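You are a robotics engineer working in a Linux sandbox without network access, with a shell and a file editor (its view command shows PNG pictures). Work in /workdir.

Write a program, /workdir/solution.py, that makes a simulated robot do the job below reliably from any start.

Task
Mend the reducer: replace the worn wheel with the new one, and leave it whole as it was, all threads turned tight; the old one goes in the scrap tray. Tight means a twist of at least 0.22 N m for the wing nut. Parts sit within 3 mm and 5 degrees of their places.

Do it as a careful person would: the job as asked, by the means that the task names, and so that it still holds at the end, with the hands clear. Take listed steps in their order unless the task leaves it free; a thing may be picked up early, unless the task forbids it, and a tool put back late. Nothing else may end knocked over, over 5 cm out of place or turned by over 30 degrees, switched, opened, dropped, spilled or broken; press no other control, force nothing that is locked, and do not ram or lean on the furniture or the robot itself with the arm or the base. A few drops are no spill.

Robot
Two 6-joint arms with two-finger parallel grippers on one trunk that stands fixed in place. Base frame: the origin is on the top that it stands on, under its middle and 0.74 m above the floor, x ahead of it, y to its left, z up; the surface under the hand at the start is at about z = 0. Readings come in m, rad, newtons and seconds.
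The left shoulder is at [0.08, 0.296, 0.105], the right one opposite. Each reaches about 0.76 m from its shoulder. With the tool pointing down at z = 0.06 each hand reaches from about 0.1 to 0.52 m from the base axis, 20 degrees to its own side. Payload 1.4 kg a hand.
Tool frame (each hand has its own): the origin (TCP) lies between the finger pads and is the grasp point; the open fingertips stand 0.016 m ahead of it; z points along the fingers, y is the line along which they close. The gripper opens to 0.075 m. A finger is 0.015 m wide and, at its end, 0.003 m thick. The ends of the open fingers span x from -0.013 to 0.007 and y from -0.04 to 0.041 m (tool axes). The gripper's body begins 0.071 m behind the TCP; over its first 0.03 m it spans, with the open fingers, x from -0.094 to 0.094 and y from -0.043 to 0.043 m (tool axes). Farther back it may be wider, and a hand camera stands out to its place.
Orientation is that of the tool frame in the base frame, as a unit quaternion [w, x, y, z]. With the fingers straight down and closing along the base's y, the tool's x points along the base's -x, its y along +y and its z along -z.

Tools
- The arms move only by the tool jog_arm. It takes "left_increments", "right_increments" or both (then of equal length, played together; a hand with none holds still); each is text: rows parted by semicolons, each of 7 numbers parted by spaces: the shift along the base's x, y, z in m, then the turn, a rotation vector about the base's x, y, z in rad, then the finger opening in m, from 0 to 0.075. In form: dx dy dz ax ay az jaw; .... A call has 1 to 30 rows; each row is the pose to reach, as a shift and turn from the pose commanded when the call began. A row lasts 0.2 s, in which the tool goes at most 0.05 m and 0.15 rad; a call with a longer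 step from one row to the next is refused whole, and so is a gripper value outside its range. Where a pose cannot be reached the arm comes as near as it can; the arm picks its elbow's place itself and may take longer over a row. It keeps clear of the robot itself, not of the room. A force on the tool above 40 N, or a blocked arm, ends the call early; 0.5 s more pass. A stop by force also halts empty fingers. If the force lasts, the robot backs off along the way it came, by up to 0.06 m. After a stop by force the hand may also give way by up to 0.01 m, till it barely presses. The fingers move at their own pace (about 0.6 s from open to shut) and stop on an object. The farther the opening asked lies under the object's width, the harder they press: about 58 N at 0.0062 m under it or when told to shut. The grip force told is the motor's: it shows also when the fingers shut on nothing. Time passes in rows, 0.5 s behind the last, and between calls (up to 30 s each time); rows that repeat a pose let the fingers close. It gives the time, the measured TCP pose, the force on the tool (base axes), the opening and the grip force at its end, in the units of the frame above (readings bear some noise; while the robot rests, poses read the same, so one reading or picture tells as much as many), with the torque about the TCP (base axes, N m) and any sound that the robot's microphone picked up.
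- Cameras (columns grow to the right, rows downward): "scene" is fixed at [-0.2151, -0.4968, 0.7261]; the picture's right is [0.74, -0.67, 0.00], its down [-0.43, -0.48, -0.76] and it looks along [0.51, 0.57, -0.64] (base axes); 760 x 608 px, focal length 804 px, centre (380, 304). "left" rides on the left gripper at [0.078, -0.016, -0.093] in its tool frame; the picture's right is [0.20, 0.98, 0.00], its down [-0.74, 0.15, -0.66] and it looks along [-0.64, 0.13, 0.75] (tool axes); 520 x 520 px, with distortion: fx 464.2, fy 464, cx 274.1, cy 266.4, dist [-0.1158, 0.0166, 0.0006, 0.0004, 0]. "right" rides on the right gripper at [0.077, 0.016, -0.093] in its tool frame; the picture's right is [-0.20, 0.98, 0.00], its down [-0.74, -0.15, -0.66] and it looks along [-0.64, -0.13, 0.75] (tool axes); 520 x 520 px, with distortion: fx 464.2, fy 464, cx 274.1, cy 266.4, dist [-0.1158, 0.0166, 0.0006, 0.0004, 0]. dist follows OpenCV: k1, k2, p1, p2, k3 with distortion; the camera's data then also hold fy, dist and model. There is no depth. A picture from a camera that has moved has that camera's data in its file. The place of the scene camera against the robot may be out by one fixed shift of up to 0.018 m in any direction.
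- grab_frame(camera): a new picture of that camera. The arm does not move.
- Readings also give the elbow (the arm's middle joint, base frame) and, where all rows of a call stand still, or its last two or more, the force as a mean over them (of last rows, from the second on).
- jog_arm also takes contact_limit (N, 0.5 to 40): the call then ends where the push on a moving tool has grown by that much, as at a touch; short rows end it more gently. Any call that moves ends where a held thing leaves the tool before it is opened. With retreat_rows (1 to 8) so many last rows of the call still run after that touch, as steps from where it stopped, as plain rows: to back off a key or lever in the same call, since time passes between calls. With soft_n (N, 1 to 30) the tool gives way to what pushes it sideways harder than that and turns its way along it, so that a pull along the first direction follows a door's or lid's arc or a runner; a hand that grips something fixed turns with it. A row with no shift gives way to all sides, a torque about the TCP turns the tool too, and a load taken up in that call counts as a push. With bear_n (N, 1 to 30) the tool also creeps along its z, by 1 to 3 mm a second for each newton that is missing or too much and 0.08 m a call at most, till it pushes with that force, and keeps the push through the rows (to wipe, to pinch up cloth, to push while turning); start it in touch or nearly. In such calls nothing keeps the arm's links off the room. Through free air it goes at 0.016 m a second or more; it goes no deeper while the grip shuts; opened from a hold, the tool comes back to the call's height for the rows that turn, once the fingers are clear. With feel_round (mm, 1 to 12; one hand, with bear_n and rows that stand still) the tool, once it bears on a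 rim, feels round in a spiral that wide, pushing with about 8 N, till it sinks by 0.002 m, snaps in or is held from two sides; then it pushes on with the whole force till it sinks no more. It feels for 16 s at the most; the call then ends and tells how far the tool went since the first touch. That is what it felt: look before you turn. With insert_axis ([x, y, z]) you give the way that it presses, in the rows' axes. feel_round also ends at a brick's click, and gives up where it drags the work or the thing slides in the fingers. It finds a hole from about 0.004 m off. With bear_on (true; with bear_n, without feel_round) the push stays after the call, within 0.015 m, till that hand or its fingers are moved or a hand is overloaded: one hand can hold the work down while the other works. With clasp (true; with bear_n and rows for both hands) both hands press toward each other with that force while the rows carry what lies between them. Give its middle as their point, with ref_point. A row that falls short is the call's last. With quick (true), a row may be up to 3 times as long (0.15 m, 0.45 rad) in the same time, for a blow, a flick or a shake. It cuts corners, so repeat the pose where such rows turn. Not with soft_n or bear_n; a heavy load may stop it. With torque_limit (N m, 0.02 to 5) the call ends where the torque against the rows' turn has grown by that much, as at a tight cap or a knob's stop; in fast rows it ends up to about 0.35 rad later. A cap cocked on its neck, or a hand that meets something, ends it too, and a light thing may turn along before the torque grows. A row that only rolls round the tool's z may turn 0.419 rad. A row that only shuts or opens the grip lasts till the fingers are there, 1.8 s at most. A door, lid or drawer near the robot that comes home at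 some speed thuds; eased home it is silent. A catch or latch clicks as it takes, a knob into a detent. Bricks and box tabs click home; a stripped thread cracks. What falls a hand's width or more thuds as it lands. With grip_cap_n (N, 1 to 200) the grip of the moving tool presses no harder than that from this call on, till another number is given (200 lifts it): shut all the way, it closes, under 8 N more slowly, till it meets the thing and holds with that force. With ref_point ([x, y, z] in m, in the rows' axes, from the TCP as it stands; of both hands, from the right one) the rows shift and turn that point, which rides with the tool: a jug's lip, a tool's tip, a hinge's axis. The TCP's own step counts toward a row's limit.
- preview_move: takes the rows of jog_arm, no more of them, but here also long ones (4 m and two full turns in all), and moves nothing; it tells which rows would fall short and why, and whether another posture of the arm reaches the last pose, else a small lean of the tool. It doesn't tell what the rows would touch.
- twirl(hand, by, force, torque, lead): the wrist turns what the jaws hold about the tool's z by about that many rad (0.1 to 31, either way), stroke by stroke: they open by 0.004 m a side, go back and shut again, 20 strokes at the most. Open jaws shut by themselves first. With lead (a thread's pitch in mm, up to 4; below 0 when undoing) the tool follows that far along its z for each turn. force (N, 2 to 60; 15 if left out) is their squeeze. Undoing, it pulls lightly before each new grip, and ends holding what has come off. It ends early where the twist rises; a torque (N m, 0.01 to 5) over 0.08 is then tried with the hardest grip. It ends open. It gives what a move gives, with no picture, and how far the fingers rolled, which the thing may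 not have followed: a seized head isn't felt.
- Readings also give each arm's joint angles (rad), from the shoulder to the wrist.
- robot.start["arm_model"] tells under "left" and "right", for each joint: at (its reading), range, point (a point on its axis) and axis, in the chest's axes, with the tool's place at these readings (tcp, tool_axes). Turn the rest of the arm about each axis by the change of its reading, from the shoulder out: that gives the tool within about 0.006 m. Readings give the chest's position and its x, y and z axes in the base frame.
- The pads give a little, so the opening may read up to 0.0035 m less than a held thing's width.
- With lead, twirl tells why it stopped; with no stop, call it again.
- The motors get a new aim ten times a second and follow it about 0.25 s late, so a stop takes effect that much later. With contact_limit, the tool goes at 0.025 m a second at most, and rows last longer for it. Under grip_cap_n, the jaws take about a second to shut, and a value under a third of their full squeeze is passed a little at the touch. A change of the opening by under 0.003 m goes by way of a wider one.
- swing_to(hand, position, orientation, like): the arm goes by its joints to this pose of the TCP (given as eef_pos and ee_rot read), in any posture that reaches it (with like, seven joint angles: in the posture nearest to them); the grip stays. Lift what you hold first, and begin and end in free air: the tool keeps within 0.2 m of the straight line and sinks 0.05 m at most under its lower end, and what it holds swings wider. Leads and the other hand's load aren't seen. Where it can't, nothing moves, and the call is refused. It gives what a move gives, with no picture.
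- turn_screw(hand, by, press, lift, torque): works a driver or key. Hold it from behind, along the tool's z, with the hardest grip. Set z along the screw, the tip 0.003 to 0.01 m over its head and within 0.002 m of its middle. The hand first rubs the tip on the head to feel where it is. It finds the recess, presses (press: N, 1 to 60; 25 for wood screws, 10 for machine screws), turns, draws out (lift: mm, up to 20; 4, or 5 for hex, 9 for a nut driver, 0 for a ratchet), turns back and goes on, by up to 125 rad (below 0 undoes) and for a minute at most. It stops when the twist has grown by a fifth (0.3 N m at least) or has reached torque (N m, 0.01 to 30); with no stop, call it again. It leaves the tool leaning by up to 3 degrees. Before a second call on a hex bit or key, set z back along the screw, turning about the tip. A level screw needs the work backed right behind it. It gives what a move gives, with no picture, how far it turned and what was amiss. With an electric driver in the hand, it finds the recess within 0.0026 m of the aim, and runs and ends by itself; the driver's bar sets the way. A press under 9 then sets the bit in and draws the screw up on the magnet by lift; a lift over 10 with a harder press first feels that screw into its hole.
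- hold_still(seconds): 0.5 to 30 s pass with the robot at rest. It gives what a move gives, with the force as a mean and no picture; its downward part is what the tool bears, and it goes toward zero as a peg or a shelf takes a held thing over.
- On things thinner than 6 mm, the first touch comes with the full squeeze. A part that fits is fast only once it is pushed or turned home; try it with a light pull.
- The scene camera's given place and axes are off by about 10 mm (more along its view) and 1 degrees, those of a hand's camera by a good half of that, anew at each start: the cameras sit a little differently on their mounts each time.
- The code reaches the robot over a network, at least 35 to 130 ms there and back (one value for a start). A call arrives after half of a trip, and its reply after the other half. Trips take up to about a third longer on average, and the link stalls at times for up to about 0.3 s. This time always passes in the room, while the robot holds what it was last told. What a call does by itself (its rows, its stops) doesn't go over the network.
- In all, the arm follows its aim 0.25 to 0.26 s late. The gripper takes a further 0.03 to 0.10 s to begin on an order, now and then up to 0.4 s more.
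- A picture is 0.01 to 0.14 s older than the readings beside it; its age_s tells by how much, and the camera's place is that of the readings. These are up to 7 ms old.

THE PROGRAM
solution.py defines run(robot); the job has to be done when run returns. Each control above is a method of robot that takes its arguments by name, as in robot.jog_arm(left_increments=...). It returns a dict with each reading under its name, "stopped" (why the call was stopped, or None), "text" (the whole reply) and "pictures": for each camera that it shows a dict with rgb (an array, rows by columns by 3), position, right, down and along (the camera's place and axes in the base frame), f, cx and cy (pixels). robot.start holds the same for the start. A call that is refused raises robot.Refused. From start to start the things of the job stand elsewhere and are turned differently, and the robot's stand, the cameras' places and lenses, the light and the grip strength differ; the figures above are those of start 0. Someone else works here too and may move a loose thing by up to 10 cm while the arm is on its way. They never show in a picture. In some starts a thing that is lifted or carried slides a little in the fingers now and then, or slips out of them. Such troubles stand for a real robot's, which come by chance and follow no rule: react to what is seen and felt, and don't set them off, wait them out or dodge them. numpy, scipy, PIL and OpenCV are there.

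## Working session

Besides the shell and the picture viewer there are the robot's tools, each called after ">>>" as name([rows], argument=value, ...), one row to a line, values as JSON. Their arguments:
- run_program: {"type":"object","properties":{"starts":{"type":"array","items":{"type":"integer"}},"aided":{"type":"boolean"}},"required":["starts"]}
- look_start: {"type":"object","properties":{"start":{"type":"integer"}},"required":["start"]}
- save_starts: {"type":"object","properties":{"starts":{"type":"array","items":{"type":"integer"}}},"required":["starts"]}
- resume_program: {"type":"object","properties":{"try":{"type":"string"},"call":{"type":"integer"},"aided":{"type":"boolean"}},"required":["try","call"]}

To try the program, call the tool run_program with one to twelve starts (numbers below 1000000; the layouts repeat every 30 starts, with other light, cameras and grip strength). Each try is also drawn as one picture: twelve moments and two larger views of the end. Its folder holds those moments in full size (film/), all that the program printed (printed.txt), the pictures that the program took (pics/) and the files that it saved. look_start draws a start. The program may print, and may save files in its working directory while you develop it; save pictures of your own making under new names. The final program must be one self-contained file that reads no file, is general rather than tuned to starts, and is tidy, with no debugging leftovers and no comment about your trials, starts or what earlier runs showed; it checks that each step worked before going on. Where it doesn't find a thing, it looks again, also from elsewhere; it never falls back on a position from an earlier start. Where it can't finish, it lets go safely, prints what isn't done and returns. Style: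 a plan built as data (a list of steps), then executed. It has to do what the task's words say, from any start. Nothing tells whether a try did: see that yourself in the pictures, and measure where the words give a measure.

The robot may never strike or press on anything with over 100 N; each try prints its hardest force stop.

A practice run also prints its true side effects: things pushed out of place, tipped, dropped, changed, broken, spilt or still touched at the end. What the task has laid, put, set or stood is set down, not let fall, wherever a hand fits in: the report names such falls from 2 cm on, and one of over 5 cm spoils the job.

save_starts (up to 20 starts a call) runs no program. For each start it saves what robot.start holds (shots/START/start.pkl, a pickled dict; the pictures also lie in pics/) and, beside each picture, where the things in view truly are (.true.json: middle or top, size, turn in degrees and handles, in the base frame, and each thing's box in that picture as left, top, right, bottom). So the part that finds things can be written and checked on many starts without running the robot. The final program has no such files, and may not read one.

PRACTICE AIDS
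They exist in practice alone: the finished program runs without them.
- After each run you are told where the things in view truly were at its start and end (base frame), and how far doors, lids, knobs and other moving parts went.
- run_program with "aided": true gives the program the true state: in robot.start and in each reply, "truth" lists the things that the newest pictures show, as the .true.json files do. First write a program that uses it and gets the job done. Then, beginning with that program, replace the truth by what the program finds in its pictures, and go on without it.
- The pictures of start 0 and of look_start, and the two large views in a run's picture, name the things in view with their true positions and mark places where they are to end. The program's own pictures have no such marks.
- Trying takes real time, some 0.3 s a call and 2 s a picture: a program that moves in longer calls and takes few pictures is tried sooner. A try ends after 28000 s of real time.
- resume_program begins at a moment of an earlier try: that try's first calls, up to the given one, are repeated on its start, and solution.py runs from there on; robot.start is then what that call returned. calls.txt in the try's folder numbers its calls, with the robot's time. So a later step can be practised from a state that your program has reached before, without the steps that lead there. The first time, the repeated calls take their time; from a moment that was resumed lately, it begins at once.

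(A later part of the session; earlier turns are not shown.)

```bash
cd /workdir && cat src/c_shapes.py src/d_chain.py src/e_arm.py
```

```text
# ---------------------------------------------------------------- the hand and the parts

TIP = 14.5              # the fingertips, ahead of the TCP


def finger_shape(jaw):
    """Both fingers in the tool's axes."""
    shape = Shape()
    for side in (-1, 1):
        def placed(points):
            return (np.array(points, float) + [0, jaw / 2, 0]) * [1, side, 1]
        shape.line(placed([(5.72, 2.95, 13.4), (5.78, 7.59, -12.7), (5.97, 20.9, -45)]), 1.7)
        shape.line(placed([(5.72, 0.6, 14.4), (5.72, 2.2, 14.4)]), 0.4)
        shape.line(placed([(4.7, 0.08, 14.6), (-5.5, 0.08, 14.6)]), 1, seen_from=[0, -side, 0])
        shape.line(placed([(-5.5, 0.08, 14.6), (-18.6, 0.11, 0), (-54.85, 2.6, -40)]), 3, seen_from=[0, -side, 0])
        knee = box((-30, 5.8), (0, 7.6), [-12.7])
        shape.body(placed(box((-5.5, 5.7), (0, 3), [TIP])), placed(knee))
        shape.body(placed(knee), placed(box((-70, 6), (2, 27), [-58])))
    return shape


def hand_points(jaw):
    """Points on the underside of the fingers, the gripper and its camera, in the tool's axes."""
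    layers = [(TIP, -6, 6, 3), (0, -19, 6, 5.5), (-13, -31, 6, 8), (-28, -44, 6, 14), (-45, -60, 6, 21)]
    fingers = [box(np.linspace(front, back, 5), np.linspace(-1, 1, 5) * (jaw / 2 + thick), [z])
               for z, front, back, thick in layers]
    body = box(np.linspace(-90, 6, 7), np.linspace(-1, 1, 9) * max(43, jaw / 2 + 27), [-62])
    return np.vstack(fingers + [body, box(np.linspace(20, 125, 8), (-30, -15, 0, 15, 30), [-71])])


STUDS = [(-40, 40), (40, -40)]
DOWELS = [(-40, -40), (40, 40)]


def housing_shape():
    """The open reducer; its origin is on the table under the shaft."""
    shape = Shape().line(rounded_square(51.13, 10.2, 52), 3, True).circle(33.88, 52, count=64)
    shape.circle(6, 90.2, seen_from=1).circle(7.5, 88.6, seen_from=-1)
    shape.line([(-52.3, -22.2, 10.15), (-52.3, 22.2, 10.15), (-52.3, 22.2, 42.8), (-52.3, -22.2, 42.8)],
               3, True, [-1, 0, -0.2])
    for k in range(4):
        corner = [(x, y, z) for x, y in [(0, 49), (49, 0), (51, 45), (45, 51)] for z in (0, 51)]
        for wall in (corner, box((34.5, 51.5), (-43, 43), (0, 51))):
            shape.body(wall @ rz(k * np.pi / 2).T)
    for at in STUDS:
        shape.post(3, 52, 71, at)
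    return shape.post(7.5, 20, 88.7).body(box((17, 66), (-76, -50), (0, 48)))


def cover_shape(holes=True):
    shape = Shape().line(rounded_square(51.95, 11, 10), 3, True).circle(12.87, 26, count=32).circle(9.45, 26)
    shape.circle(19, 25.15, seen_from=1).circle(18.87, 10, seen_from=1)
    for at in (STUDS + DOWELS) * holes:
        shape.circle(3.3, 9.65, at, 16)
    return shape.post(19, 10, 25).body(rounded_square(51.9, 10.2, 3), rounded_square(51.9, 10.2, 9))


def closed_shape():
    """The reducer with its cover on."""
    shape = housing_shape().add(cover_shape(holes=False), upright(0, 0, 48))
    for at in DOWELS:
        shape.circle(2, 57.25, at, 12)
    return shape


def wheel_shape(root, crest):
    """A wheel with its keyway along x; root and crest are half the width of a tooth."""
    shape = Shape().circle(15, 30.93, count=48, seen_from=1).circle(14.15, 32, count=48, seen_from=-1)
    shape.line(ring(7.98, 31.87, count=36)[2:-1], 9, seen_from=1).line(ring(7.69, 31.17, count=36)[2:-1], 9, seen_from=-1)
    shape.line([(8.4, -2.28, 32), (10, -2.28, 32), (10, 2.28, 32), (8.4, 2.28, 32)], 0.45)
    for k in range(30):
        for side in (-1, 1):
            shape.line(np.array([(28, side * root, 16.6), (30.6, side * crest, 16.6)]) @ rz((12 * k - 0.4) * DEG).T, 1.3)
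    return shape.post(14.5, 16, 31).post(27, 0, 16)


def spacer_shape():
    shape = Shape().circle(11, 11.55, count=40, seen_from=1).circle(10.68, 12, count=40, seen_from=-1)
    shape.circle(7.88, 11.5, count=32, seen_from=1).circle(7.7, 11.22, count=32, seen_from=-1)
    return shape.circle(11, 0.5, seen_from=1).post(10.8, 0, 11)


def nut_shape():
    """A wing nut with its wings along x."""
    shape = Shape().circle(7, 11.1, count=32, seen_from=1).circle(6.12, 12.3, count=32, seen_from=-1)
    shape.circle(3.5, 11.86, count=20).circle(6.9, 0.2, seen_from=1)
    wing = [(6, 4), (12.5, 7), (17.8, 15), (16.3, 20.8), (12.2, 21.3), (5.3, 12)]
    for end in (-1, 1):
        top = np.array([(11.95, -1.78, 21.56), (16.86, -1.78, 21.09), (16.86, 1.78, 21.09), (11.95, 1.78, 21.56)])
        shape.line(top * [end, 1, 1], 1, True)
        for side in (-1.6, 1.6):
            shape.line([(5.25 * end, side, 13.5), (11.95 * end, side, 21.56)], 1.5)
        shape.body([(x * end, y, z) for x, z in wing for y in (-1.4, 1.4)])
    return shape.post(6.8, 0, 10.3)


def tray_shape():
    shape = Shape()
    for k, (half, length) in enumerate([(62, 68), (77, 53)] * 2):
        R = rz(k * np.pi / 2).T
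        shape.line(box([half], (-length, length), [35]) @ R, 4)
        shape.line(box([half + 6.8], (-length, length), [34.5]) @ R, 2, seen_from=0.1 * UP - R[0])
        shape.body(box((half + 0.5, half + 6), (-length - 9, length + 9), (0, 34)) @ R)
    return shape


# ---------------------------------------------------------------- the arms

JOINTS = [0, 1, 3, 4, 5, 6]


class Chain:
    """The kinematics of one arm, as the robot tells them."""

    def __init__(self, start, side):
        model = start["arm_model"][side]
        chest = np.array(start["chest position"])
        self.at = np.array(model["at"])[JOINTS]
        self.range = np.array(model["range"])[JOINTS]
        self.points = 1000 * (np.array(model["point"])[JOINTS] + chest)
        self.axes = unit(np.array(model["axis"])[JOINTS])
        axes = Rotation.from_matrix(np.transpose(model["tool_axes"])).as_matrix()
        self.tool = pose(1000 * (model["tcp"] + chest), axes)

    def forward(self, q):
        """The tool's pose, and a point and the direction of each joint's axis."""
        T, points, axes = np.eye(4), [], []
        for point, axis, angle in zip(self.points, self.axes, q - self.at):
            points.append(apply(T, point))
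            axes.append(T[:3, :3] @ axis)
            R = rot(axis * angle)
            T = T @ pose(point - R @ point, R)
        return T @ self.tool, np.array(points), np.array(axes)

    def solve(self, T, q):
        """Joint angles near q that bring the tool to T, or None."""
        q = np.array(q, float)
        scale = np.r_[np.full(3, 0.003), np.ones(3)]
        for _ in range(25):
            tool, points, axes = self.forward(q)
            error = gap(T, tool) * scale
            if np.abs(error).max() < 1e-5:
                return q
            J = (np.c_[np.cross(axes, tool[:3, 3] - points), axes] * scale).T
            step = np.linalg.solve(J.T @ J + 1e-5 * np.eye(6), J.T @ error)
            q += step / max(1, np.abs(step).max() / 0.5)
        return None


METRES = np.array([1e-3, 1e-3, 1e-3, 1, 1, 1, 1e-3])
STIFFNESS = 1e3 * np.array([120, 120, 120, 15, 15, 10])         # N mm per radian
FRICTION = 1e-3 * np.array([5.5, 10, 10, 6.5, 7, 6.5])          # how far each joint trails its aim
PLAY = DEG * np.array([0.15, 0.04, 0.02, 0.04, 0.03, 0.04])     # how far each link trails its motor
PLAY_SPREAD = DEG * np.array([0.12, 0.07, 0.07, 0.1, 0.1, 0.1])
ERROR_SPREAD = np.r_[DEG * np.array([1, 0.7, 1, 3, 3, 4]), 16, 16, 5, DEG * np.array([0.6, 1.2, 4]), PLAY_SPREAD]
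SLIDE = [6, 7, 11]      # the errors that look the same as a shift and a turn of the reducer


def hand_pose(x, y, z, yaw):
    """The tool pointing down, its camera looking along `yaw`."""
    return pose([x, y, z], rz(yaw) @ DOWN)


class Arm:
    """One arm.  It learns from pictures where its tool truly is (`at`).  `errors` holds the
    offsets of its joints, a shift and turn of the whole arm about `pivot`, and the joints' play."""

    def __init__(self, robot, side):
        self.robot, self.side = robot, side
        self.chain = Chain(robot.start, side)
        self.foot = self.chain.points[0, :2]
        self.pivot, self.calibrated = upright(*self.foot), False
        self.errors, self.doubt = np.zeros(18), np.diag(ERROR_SPREAD ** 2)
        self.q = self.chain.at
        self.note(robot.start)
        self.mount = inv(self.read) @ Shot(robot.start["pictures"][side]).camera
        self.aim, self.jaw = self.read, self.width
        self.droop, self.learning, self.weight, self.free = np.zeros(6), 0.6, 0.0, True

    def note(self, reply):
        """Take in the readings of a reply."""
        def reading(name):
            return np.array(reply[f"{self.side}_{name}"], float)
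        self.read = pose(1000 * reading("eef_pos"), Rotation.from_quat(np.roll(reading("ee_rot"), -1)).as_matrix())
        self.width, self.twist = 1000 * float(reading("grip_width")), reading("moment")[2]
        told = reading("joint angles")[JOINTS]
        q = self.chain.solve(self.read, told)
        q = told if q is None else q
        moved, self.q = q - self.q, q
        kept = np.r_[np.ones(12), 0.95 * np.exp(-np.abs(moved) / 0.015)]
        self.errors = kept * self.errors - np.r_[np.zeros(12), (1 - kept[12:]) * PLAY * np.tanh(moved / 0.004)]
        drift = np.r_[np.full(6, (0.03 * DEG) ** 2 * norm(moved[:5])), np.zeros(6)]
        self.doubt = self.doubt * np.outer(kept, kept) + np.diag(np.r_[drift, (1 - kept[12:] ** 2) * PLAY_SPREAD ** 2])

    def frame(self, errors):
        return nudged(self.pivot, errors[6:12]) @ inv(self.pivot)

    def tool(self, errors):
        return self.frame(errors) @ self.chain.forward(self.q + errors[:6] + errors[12:])[0]

    @property
    def at(self):
        return self.tool(self.errors)

    def distance(self, T):
        return norm(T[:2, 3] - self.foot)

    def bearing(self, T):
        return angle_of(T[:2, 3] - self.foot)

    def joints_for(self, T):
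        """The readings at which the tool is truly at T, or None if it is out of reach."""
        first, last, bearing = self.chain.axes[0, 2], self.chain.axes[5, 2], self.bearing(T)
        guess = [first * bearing, 0.2, 1.7, 1.2, 1.57, last * wrap(yaw_of(T) - bearing)]
        q = self.chain.solve(inv(self.frame(self.errors)) @ T, guess)
        if q is None:
            return None
        q = q - self.errors[:6] - self.errors[12:]
        return q if np.all((q > self.chain.range[:, 0] + 0.03) & (q < self.chain.range[:, 1] - 0.03)) else None

    def leaning(self, T):
        """Pose T, leaning outward as far as it takes to bring it within reach."""
        axis = np.r_[heading(self.bearing(T) - np.pi / 2), 0]
        leans = (nudged(T, np.r_[0, 0, 0, lean * axis]) for lean in np.arange(0, 0.6, 0.03))
        return next((L for L in leans if self.joints_for(L) is not None), T)

    def rows(self, aims):
        """The argument of jog_arm for a list of commanded poses, each with its opening."""
        rows, turn = [], np.zeros(3)
        for aim, jaw in aims:
            step = gap(aim, self.aim)
            turn = min(step[3:], step[3:] - 2 * np.pi * unit(step[3:]), key=lambda way: norm(way - turn))
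            rows.append(" ".join(f"{value:.6f}" for value in np.r_[step[:3], turn, jaw] * METRES))
        return {f"{self.side}_increments": "; ".join(rows)}

    def barred(self, path, jaw):
        """The indices of those joint waypoints at which the arm would meet the robot."""
        text = self.robot.preview_move(**self.rows([(self.chain.forward(q)[0], jaw) for q in path]))["text"]
        short = re.search(r"fall short: rows? ([\d, ]+)", text)
        return [int(row) - 1 for row in re.findall(r"\d+", short.group(1))] if short else []

    def send(self, aims, **options):
        """Play commanded poses; tells whether the robot took all of them."""
        reply = self.robot.jog_arm(**self.rows(aims), **options)
        self.note(reply)
        self.aim, self.jaw = aims[-1]
        whole = not reply["stopped"] and "out of reach" not in reply["text"]
        if not whole:
            self.aim, self.learning = self.chain.forward(self.q + self.sag(self.q))[0], 0.7
        if reply["stopped"]:
            raise Trouble(f"the {self.side} arm was stopped: {reply['stopped']}")
        return whole

    def sag(self, q):
        """How far each joint hangs behind its aim under the weight of the arm and its load."""
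        tool, points, axes = self.chain.forward(q)
        return self.droop + self.weight * np.cross(axes, tool[:3, 3] - points)[:, 2] / STIFFNESS

    def drive(self, path, pace=35.0, free=True, quick=False):
        """Follow joint waypoints at `pace` mm a row, aiming past each by what friction holds back.
        A plain number is a new opening; at the path's start it also eases the arm's pressure.
        free: the hand touches nothing."""
        start = self.chain.solve(self.aim, self.q)
        aim, jaw, before, q, aims = self.q if start is None else start, self.jaw, self.q, self.q, []
        wind = np.clip(aim - q - self.sag(q), -FRICTION, FRICTION)
        excess = (aim - q - self.sag(q) - wind) * (free and self.free)
        for goal in path:
            if np.isscalar(goal):
                if not aims:
                    aim, wind = q + self.sag(q), np.zeros(6)
                aims += [(self.chain.forward(aim)[0], opening) for opening in (jaw, goal)]
                jaw = goal
                continue
            wind += (FRICTION * np.sign(goal - q) - wind) * (1 - np.exp(-np.abs(goal - q) / 0.004))
            excess *= np.exp(-np.abs(goal - q) / 0.03)
            end = np.clip(goal + self.sag(goal) + wind + excess, *(self.chain.range + [0.013, -0.013]).T)
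            way = [self.chain.forward(between)[0] for between in np.linspace(aim, end, 5)]
            steps = np.array([gap(b, a) for a, b in zip(way, way[1:])])
            count = 4 * max(norm(steps[:, :3]).max() / pace, norm(steps[:, 3:]).max() / (0.42 if quick else 0.14))
            aims += [(self.chain.forward(between)[0], jaw) for between in np.linspace(aim, end, int(count) + 2)[1:]]
            aim, before, q = end, q, goal
        self.free = False
        if all([self.send(aims[k:k + 30], quick=quick) for k in range(0, len(aims), 30)]) and free:
            moved = self.q - before
            sure = 1 - np.exp(-(moved / 0.01) ** 2)
            self.droop += self.learning * sure * (aim - self.q - FRICTION * np.sign(moved) - self.sag(self.q))
            self.learning, self.free = max(0.2, self.learning * (1 - 0.35 * sure[1:3].mean())), True

    def go(self, *poses, within=None, **options):
        """Take the tool through these true poses; with `within`, correct it till it is that near the last."""
        path = [T if np.isscalar(T) else self.joints_for(T) for T in poses]
        if any(q is None for q in path):
            raise Trouble(f"the {self.side} arm cannot reach a pose")
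        self.drive(path, **options)
        if within:
            for attempt in range(8):
                if self.miss(poses[-1]) < within * (1 + 0.1 * attempt):
                    return
                self.go(poses[-1])
            if self.miss(poses[-1]) > within + 2:
                raise Trouble(f"the {self.side} hand does not get to its place")

    def miss(self, T):
        error = gap(T, self.at)
        return max(norm(error[:2]), 0.6 * abs(error[2]), 50 * norm(error[3:]))

    def snap(self):
        """A picture from the hand's camera, with the fingers marked."""
        shot = Shot(self.robot.grab_frame(camera=self.side)["pictures"][self.side])
        shot.camera = self.at @ self.mount
        for body in finger_shape(self.width).bodies:
            shot.cover(apply(inv(self.mount), body), 3)
        shot.clear[465:] = 0
        return shot

    def find_mount(self):
        """Measure where the camera sits on the hand, from the fingers at three openings."""
        views, told = [], self.mount
        for jaw in (30, 55, 75):
            self.go(jaw)
            shot, shape = self.snap(), finger_shape(self.width)
            shot.clear[:465] = 1
            views.append((shot, shape))
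        guesses = [raised(inv(told), depth) for depth in np.arange(-16, 17, 2.0)]
        fits = []
        for _, k, shift in slide(shot, [traced(shot, shape, T)[1:] for T in guesses], 64)[:3]:
            seen = nudged(guesses[k], np.r_[shift * guesses[k][2, 3] / shot.K[0, 0], 0, 0, 0, 0])
            fits.append(Fit(lambda x: [(*view, inv(nudged(told, x)), ()) for view in views],
                            [5, 5, 5] + [0.3 * DEG] * 3, (12, 8, 5, 3, 2, 2), gap(inv(seen), told)))
        best = max(fits, key=lambda fit: fit.score)
        if best.score > 0.6:
            self.mount = nudged(told, best.x)
        return best.score > 0.6

    def sight(self, shot, shape, T, others, slip=0.3, search=0):
        """Correct the arm's errors by a picture of a shape that stands at T, give or take `slip`.
        search: how many pixels off it may show.  Tells whether it was seen."""
        def seen(errors):
            return inv(self.tool(errors) @ self.mount) @ T

        def sights(x):
            return [(shot, shape, expected @ nudged(np.eye(4), root @ x) @ inv(centre), others)]
        centre, doubt = pose([0, 0, 55]), self.doubt.copy()
        doubt[SLIDE, SLIDE] += np.square([slip, slip, slip / 80])
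        expected = seen(self.errors) @ centre
        J = np.transpose([gap(inv(expected) @ seen(self.errors + 1e-5 * e) @ centre, np.eye(4)) / 1e-5
                          for e in np.eye(18)])
        floor = np.diag(np.r_[0.08, 0.08, 0.15, np.full(3, 0.08 * DEG)] ** 2)
        root = np.linalg.cholesky(4 * J @ doubt @ J.T + 9 * floor)
        if search:
            guesses = [raised(seen(self.errors), depth) @ upright(0, 0, 0, turn * DEG)
                       for turn in range(-15, 16, 3) for depth in (-14, 0, 14)]
            starts = [gap(inv(expected) @ swung(shot, guesses[k], centre[:3, 3], shift) @ centre, np.eye(4))
                      for _, k, shift in slide(shot, [traced(shot, shape, G, others)[1:] for G in guesses], search)[:3]]
            fit = max((Fit(sights, np.ones(6), (12, 8, 6, 4, 3, 2, 2), np.linalg.solve(root, start))
                       for start in starts), key=lambda fit: fit.score)
        else:
            fit = Fit(sights, np.ones(6))
        if fit.score < 0.6 or fit.count < (60 if search else 12):
            return False
        noise = root @ np.linalg.inv(fit.information / 2 + 1e-3 * np.eye(6)) @ root.T + floor
        gain = doubt @ J.T @ np.linalg.inv(J @ doubt @ J.T + noise)
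        measured, prior = expected @ nudged(np.eye(4), root @ fit.x), self.errors
        for _ in range(4):
            left = gap(inv(seen(self.errors) @ centre) @ measured, np.eye(4))
            self.errors = prior + gain @ (left + J @ (self.errors - prior))
        doubt = (np.eye(18) - gain @ J) @ doubt
        self.doubt, shot.camera = (doubt + doubt.T) / 2, self.at @ self.mount
        return True

    def shed_slide(self):
        """Drop the errors that a move of the reducer explains; gives that move."""
        before = self.frame(self.errors)
        self.errors[SLIDE] = 0
        return self.frame(self.errors) @ inv(before)
```

```bash
cd /workdir && cat src/f_things.py src/g_bench.py
```

```text
# ---------------------------------------------------------------- what is on the table

YAWS = np.arange(36) * 10 * DEG
PITCH = 1.0             # of the studs' thread


class Thing:
    """Something that stands on the table or rides on a `carrier`: the reducer, the tray or a hand.
    It looks the same after a turn by `period`; radius and height are those of its bulk."""

    def __init__(self, name, shape, radius, height, period, colour=None):
        self.name, self.shape, self.radius, self.height = name, shape, radius, height
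        self.period, self.colour = period, colour
        self.carrier = self.local = None

    @property
    def at(self):
        return self.carrier.at @ self.local if self.carrier else self.local

    def put(self, T, carrier=None):
        self.carrier, self.local = carrier, inv(carrier.at) @ T if carrier else T

    def turns(self):
        """Turns to try when looking for it."""
        count = int(self.period * self.radius / 6 + 0.5)
        return np.arange(-count, count + 1) * self.period / (2 * count + 1)


class Part(Thing):
    """A part that slides on the shaft or a stud.

    width, opening: of the fingers when they hold it and when they let it go
    hold, grips:    the TCP's height over its foot, and the hand's possible yaws against its own
    seat:           its place in the reducer
    peg, rest:      the heights of its foot where it meets the shaft or stud, and where it stops sliding
    """

    def __init__(self, *look, width, opening, hold, grips, weight, seat, peg, rest):
        super().__init__(*look)
        self.width, self.opening, self.hold, self.grips, self.weight = width, opening, hold, grips, weight
        self.seat, self.peg, self.rest = seat, peg, rest

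    def grip_pose(self, T, yaw):
        return hand_pose(*T[:3, 3] + self.hold * UP, yaw)


def wing_nut(name, stud):
    return Part(name, nut_shape(), 18, 22, np.pi, width=12.7, opening=44, hold=16.3, grips=YAWS[::18],
                weight=0.2, seat=upright(*stud, 58), peg=71, rest=64)


def side_cover():
    return Part("cover", cover_shape(), 64, 12, np.pi / 2, "blue", width=37.2, opening=56, hold=26.5,
                grips=YAWS[::9] + np.pi / 4, weight=2.5, seat=upright(0, 0, 48), peg=90, rest=48)


def spacer():
    return Part("spacer", spacer_shape(), 11, 12, 0, width=20.9, opening=38, hold=16.3, grips=YAWS,
                weight=0.2, seat=upright(0, 0, 50), peg=90, rest=50)


def wheel(name, root, crest):
    return Part(name, wheel_shape(root, crest), 31, 17, 12 * DEG, "gold", width=29.3, opening=37, hold=33.5,
                grips=YAWS, weight=4, seat=upright(0, 0, 18), peg=90, rest=18)


def trunk():
    thing = Thing("trunk", Shape().post(52, 0, 48).post(42, 48, 95), 52, 95, 0)
    thing.put(np.eye(4))
    return thing


class Table:
    """A map of the table: `bare` marks the cells in which its green top has been seen."""

    CELL = 4

    def __init__(self):
        self.places = np.mgrid[-80:560:self.CELL, -720:720:self.CELL, 0:1][..., 0].transpose(1, 2, 0).astype(float)
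        self.bare = np.zeros(self.places.shape[:2], bool)

    def note(self, shot):
        pixels = shot.pixels(self.places)
        self.bare |= shot.shows(pixels) & (sample(cv2.erode(shot.mask("green"), np.ones((5, 5))), pixels) > 0)

    def cells(self, points):
        index = np.round((points[..., :2] - self.places[0, 0, :2]) / self.CELL).astype(np.int32)
        return tuple(np.clip(index, 0, np.subtract(self.bare.shape, 1)).T)

    def heights(self, things, margin):
        """How high the things reach in each cell, each made wider by `margin`."""
        heights = np.zeros(self.bare.shape, np.float32)
        bodies = [apply(thing.at, body) for thing in things for body in thing.shape.bodies]
        for body in sorted(bodies, key=lambda body: body[:, 2].max()):
            hull = cv2.convexHull(np.column_stack(self.cells(body)[::-1]).astype(np.int32))
            cv2.fillConvexPoly(heights, hull, body[:, 2].max())
        size = 2 * round(margin / self.CELL) + 1
        return cv2.dilate(heights, cv2.getStructuringElement(cv2.MORPH_ELLIPSE, (size, size)))

    def free_places(self, radius, things, arms, near, count=5):
        """Places for a part that all these arms reach; those with most room, and near a point, first."""
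        clear = self.bare & (self.heights(things, 0) == 0)
        room = self.CELL * cv2.distanceTransform(clear.astype(np.uint8), cv2.DIST_L2, 5)
        merit = np.minimum(room, max(radius + 35, 70)) - 0.1 * norm(self.places[..., :2] - near)
        usable = (room > radius + 10) & (self.places[..., 0] > 90)
        for arm in arms:
            distance = norm(self.places[..., :2] - arm.foot)
            usable &= (distance > 180) & (distance < 395)
            merit -= 0.15 * np.maximum(distance - 300, 0)
        for _ in range(count):
            if usable.any():
                place = self.places[usable][np.argmax(merit[usable])]
                usable &= norm(self.places - place) > 30
                yield upright(*place)


# ---------------------------------------------------------------- looking and moving about

SEEN = 0.5              # the least score of a fit that is believed
REACH = 405             # how far from its foot an arm works with ease


class Bench:
    """Knows the arms and the things, finds the things and moves the hands between them.
    `main` is the arm that works on the reducer, `arm` the one in use."""

    def __init__(self, robot):
        self.robot, self.table = robot, Table()
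        self.arms = [Arm(robot, side) for side in ("left", "right")]
        self.main = self.arm = None
        self.open_shape, self.closed_shape = housing_shape(), closed_shape()
        self.reducer = Thing("reducer", self.closed_shape, 64, 58, np.pi / 2, "blue")
        self.tray = Thing("scrap tray", tray_shape(), 88, 35, np.pi, "red")
        self.nuts = [wing_nut("first wing nut", STUDS[0]), wing_nut("second wing nut", STUDS[1])]
        self.cover, self.spacer = side_cover(), spacer()
        self.worn, self.new = wheel("worn wheel", 1.16, 0.39), wheel("new wheel", 1.89, 0.95)
        self.parts = [*self.nuts, self.cover, self.spacer, self.worn, self.new]
        self.things = [trunk(), self.reducer, self.tray, *self.parts]
        self.scene_error = np.zeros(3)

    @property
    def held(self):
        return next((part for part in self.parts if part.carrier in self.arms), None)

    def besides(self, *things):
        """All other things whose places are known."""
        return [thing for thing in self.things if thing not in things and thing.local is not None]

    def put(self, thing, T, carrier=None):
        thing.put(T, carrier)
        self.reducer.shape = self.closed_shape if self.seated(self.cover) else self.open_shape

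    def seated(self, part):
        return part.carrier is self.reducer and part.local[2, 3] < part.rest + 1.5

    # moving

    def travel(self, goal, jaw=None, within=None):
        """Go up, round the arm's foot over everything in the way, and down to the goal."""
        arm, part = self.arm, self.held
        points = hand_points(max(jaw or 0, arm.width))
        if part:
            points = np.vstack([points, apply(part.local, np.vstack([ring(r, 0) for r in np.linspace(0, part.radius + 5, 5)]))])
        ends = np.array([(arm.distance(T), arm.bearing(T), wrap(yaw_of(T) - arm.bearing(T)), T[2, 3])
                         for T in (arm.at, goal)])
        out, around, roll, _ = np.abs(ends[1] - ends[0])
        count = int(max(np.hypot(out, around * ends[:, 0].max()) / 30, roll / 0.27)) + 2
        way = [hand_pose(*arm.foot + r * heading(a), z, a + w) for r, a, w, z in np.linspace(*ends, count)]
        heights = np.maximum(self.table.heights(self.besides(part), 16), 35 if arm.calibrated else 115)
        needs = [T[2, 3] + max(0, 10 - self.clearance(apply(T, points), heights)) for T in way]
        tops = np.minimum(np.maximum.accumulate(needs), np.maximum.accumulate(needs[::-1])[::-1])
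        way = [arm.leaning(raised(T, top - T[2, 3])) for T, top in zip(way, tops)]
        arm.go(way[0], way[0] if jaw in (None, arm.jaw) else jaw, *way[1:], arm.leaning(goal),
               within=within, quick=not part)

    def clearance(self, points, heights):
        return np.min(points[:, 2] - heights[self.table.cells(points)])

    def withdraw(self, outward=0.25):
        """Bring the hand close to its own foot, high up, turned away from the middle by `outward`."""
        bearing = outward * np.sign(self.arm.foot[1])
        self.travel(hand_pose(*self.arm.foot + 175 * heading(bearing), 145, bearing), None if self.held else 75)

    def use(self, arm):
        if self.arm not in (None, arm):
            self.withdraw()
        self.arm = arm
        if self.main and not arm.calibrated:
            self.calibrate()

    def arm_for(self, T, favourite):
        """The arm for working at T: the favourite if it reaches, else the nearer one."""
        if favourite and favourite.distance(T) < REACH:
            return favourite
        return min(self.arms, key=lambda arm: arm.distance(T))

    # looking

    def snap(self):
        shot = self.arm.snap()
        if self.arm.calibrated and not self.held:
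            self.table.note(shot)
        return shot

    def view(self, middle, turn, above):
        """A picture of a place, from so far round it and with the TCP so far above it."""
        arm = self.arm
        yaw = arm.bearing(middle) + turn
        away = middle[:2, 3] - (0.65 * above - 16) * heading(yaw) - arm.foot
        place = arm.foot + unit(away) * np.clip(norm(away), 150, 345 if arm.calibrated else 320)
        if norm(away) > 345:
            yaw = angle_of(middle[:2, 3] - place + 60 * heading(yaw))
        height = max(middle[2, 3] + above, 0 if arm.calibrated else 140)
        self.travel(hand_pose(*place, height, yaw), None if self.held else 75)
        return self.snap()

    def in_front(self, shot, *things):
        """What may hide these things in a picture."""
        return [(other.shape, inv(shot.camera) @ other.at) for other in self.besides(*things)
                if other.carrier in self.arms or norm(other.at[:2, 3] - things[0].at[:2, 3]) < 170]

    def sight(self, shot, **options):
        """Bring the arm and the reducer into agreement by a picture; tells whether it was seen."""
        arm, reducer = self.arm, self.reducer
        others = self.in_front(shot, reducer, self.seated(self.cover) and self.cover) if arm.calibrated else ()
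        seen = arm.sight(shot, reducer.shape, reducer.at, others, **options)
        if seen and arm is self.main:
            moved = arm.shed_slide() @ reducer.at
            reducer.put(upright(*moved[:2, 3], 0, yaw_of(moved)))
            shot.camera = arm.at @ arm.mount
        return seen

    def align(self, shot):
        if not (self.sight(shot) or self.held is self.cover or self.sight(shot, slip=6, search=50)):
            raise Trouble("the reducer is not where it was")

    def calibrate(self):
        """Learn the errors of the arm in use from pictures of its fingers and of the reducer."""
        arm, seen = self.arm, 0
        for outward in (0.25, 0.8, -0.3):
            self.withdraw(outward)
            if arm.find_mount():
                break
        else:
            raise Trouble(f"the {arm.side} camera does not show its fingers")
        arm.pivot = self.reducer.at
        for turn, above in [(0, 85), (1.5, 65), (0.7, 55), (-0.8, 60), (-1.5, 70)]:
            shot = self.view(raised(self.reducer.at, 58), turn if arm is self.main else turn / 3, above)
            if self.sight(shot, search=30 if seen else 100):
                seen, arm.calibrated = seen + 1, True
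                if arm is self.main:
                    self.orient(shot)
        if seen < 3:
            arm.errors, arm.doubt, arm.calibrated = np.zeros(18), np.diag(ERROR_SPREAD ** 2), False
            raise Trouble(f"the {arm.side} camera does not show the reducer")

    def orient(self, shot):
        """Of the four ways in which the square reducer may stand, take the one that explains most."""
        whole = closed_shape()
        for nut in self.nuts:
            whole.add(nut.shape, nut.seat)
        ways = [turned(self.reducer.at, k * np.pi / 2) for k in range(4)]
        fits = [refined(shot, whole, T, (), [0.5] * 6, reaches=(3, 2)) for T in ways]
        merits = [(fit.score - 0.4) * fit.count - (10 if k else 0) for k, fit in enumerate(fits)]
        self.reducer.put(ways[np.argmax(merits)])

    def match(self, shot, thing, guesses, spread, reach):
        """The best fit of a thing in a picture, from guessed poses that may be `reach` pixels off."""
        others = self.in_front(shot, thing, thing is self.cover and self.seated(thing) and self.reducer)
        if not self.arm.calibrated:
            guesses = [raised(T, z) for T in guesses for z in range(-24, 25, 12)]
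            others, spread = (), (10, 10, 12, 5, 5, 6)
        return max((refined(shot, thing.shape, T, others, spread, reaches=(8, 6, 4, 3, 2, 2)[thing.radius < 40:])
                    for T in likely_poses(shot, thing.shape, guesses, others, reach)), key=lambda fit: fit.score)

    def places_for(self, thing, tried=()):
        """The places on the table at which a thing is worth looking for."""
        places = self.table.places[::2, ::2].reshape(-1, 3)
        places = places[(places[:, 0] > 10) & (np.min([norm(places[:, :2] - arm.foot) for arm in self.arms], 0) < 480)]
        for other in self.besides(thing, self.tray, self.held):
            if other.carrier is not thing:
                places = places[norm(places[:, :2] - other.at[:2, 3]) > other.radius]
        for place in tried:
            places = places[norm(places - place) > 100]
        return places

    def recognise(self, shot, thing):
        """Find a thing that stands on the table or in the tray, anywhere in a picture."""
        anchors = [thing.at]
        if thing.colour:
            place, score = spot(shot, thing, self.places_for(thing))
            if score > 0.2:
                anchors.append(upright(*place, yaw_of(thing.at)))
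        fit = self.match(shot, thing, [turned(T, turn) for T in anchors for turn in thing.turns()],
                         (4, 4, 2.5, 0.4, 0.4, 5), 70)
        if fit.score < SEEN:
            thing.put(anchors[-1])
            return False
        if thing is self.reducer:
            thing.put(upright(*apply(fit.at, 55 * UP)[:2], 0, yaw_of(fit.at)))
        else:
            thing.put(turned(level(fit.at), keyway_turn(shot, fit.at) if thing is self.new else 0), thing.carrier)
        return True

    def follow(self, shot, thing):
        """Measure anew a thing that stands about where it is thought to; tells whether it does."""
        fit = self.match(shot, thing, [thing.at], (3, 3, 1.5, 0.3, 0.3, 3), 20)
        if fit.score > SEEN:
            thing.put(level(fit.at), thing.carrier)
        return fit.score > SEEN

    def on_peg(self, shot, part):
        """Measure how high a part sits on its shaft or stud, and how it is turned; tells whether it does."""
        base = self.reducer.at @ upright(*part.seat[:2, 3], 0, yaw_of(inv(self.reducer.at) @ part.at))
        guesses = [turned(raised(base, z), turn)
                   for z in np.arange(part.seat[2, 3], min(part.rest + 22, part.peg), 2) for turn in part.turns()]
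        fit = self.match(shot, part, guesses, (0.3, 0.3, 2, 0.3, 0.3, 5), 0)
        if fit.score > SEEN:
            self.put(part, upright(*base[:2, 3], fit.at[2, 3], yaw_of(fit.at)), self.reducer)
        return fit.score > SEEN

    def see(self, thing):
        """Look at the place of a thing, from other sides too if need be; tells whether it is there."""
        for turn in (0, 0.6, -0.6, 0.2):
            before = thing.at
            shot = self.view(raised(thing.at, thing.height), turn, max(60, 1.3 * thing.radius))
            if self.recognise(shot, thing) and norm(thing.at[:2, 3] - before[:2, 3]) < 40:
                return True
        return False

    def sweep(self):
        """Pictures of the table all round the arm in use."""
        for outward in (1.1, 0.6, 0.1, -0.4, -0.9, -1.35):
            self.withdraw(outward)
            yield self.snap()

    def clues(self, thing):
        """Places at which to look for a thing: its last, what the scene camera shows, what the hands' do."""
        tried = []
        if thing.local is not None:
            yield thing.at[:3, 3]
        scene = Shot(self.robot.grab_frame(camera="scene")["pictures"]["scene"])
        scene.camera = pose(self.scene_error) @ scene.camera
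        for _ in range(2 if thing.colour else 0):
            place, score = spot(scene, thing, self.places_for(thing, tried))
            if score > 0.12:
                tried.append(place)
                yield place
        for arm in sorted(self.arms, key=lambda arm: arm is not self.arm) if thing.colour else ():
            self.use(arm)
            place, score = max((spot(shot, thing, self.places_for(thing)) for shot in self.sweep()), key=lambda s: s[1])
            if score > 0.15:
                yield place

    def find(self, thing, favourite=None):
        """Find a thing on the table, with the favourite arm if it reaches; tells whether it was found."""
        last, carrier = thing.at, thing.carrier
        for place in self.clues(thing):
            self.put(thing, upright(*place[:2], 0, 0 if last is None else yaw_of(last)))
            self.use(self.arm_for(thing.at, favourite or self.main))
            if self.see(thing):
                return True
        self.put(thing, last, carrier)
        return False

    def inspect(self, part):
        """Look for a part on its shaft or stud; tells whether it is there."""
        self.use(self.main)
        for turn in (0, 0.7, -0.7):
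            shot = self.view(raised(self.reducer.at @ part.seat, part.height), turn,
                             part.peg + 28 - part.seat[2, 3] - part.height)
            if not (self.sight(shot) or self.sight(shot, slip=6, search=50)):
                self.find(self.reducer)
            elif self.on_peg(shot, part):
                return True
        return False

    def locate(self, thing, favourite=None):
        """Find a thing wherever it is, looking first where it was last."""
        mounted = thing.carrier is self.reducer
        if not (mounted and self.inspect(thing) or self.find(thing, favourite)
                or thing in self.parts and thing.local is not None and self.inspect(thing)):
            raise Trouble(f"the {thing.name} is not to be seen")

    def find_reducer(self):
        self.main = None
        self.locate(self.reducer)
        for part in self.parts:
            if part is not self.new:
                part.put(self.reducer.at @ part.seat, self.reducer)
        self.main = self.arm_for(self.reducer.at, None)
        self.use(self.main)
        place, score = spot(Shot(self.robot.start["pictures"]["scene"]), self.reducer, self.places_for(self.reducer))
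        if score > 0.4 and norm(self.reducer.at[:3, 3] - place) < 80:
            self.scene_error = self.reducer.at[:3, 3] - place

    def map_table(self):
        self.use(self.main)
        for shot in self.sweep():
            self.sight(shot, search=20)
```

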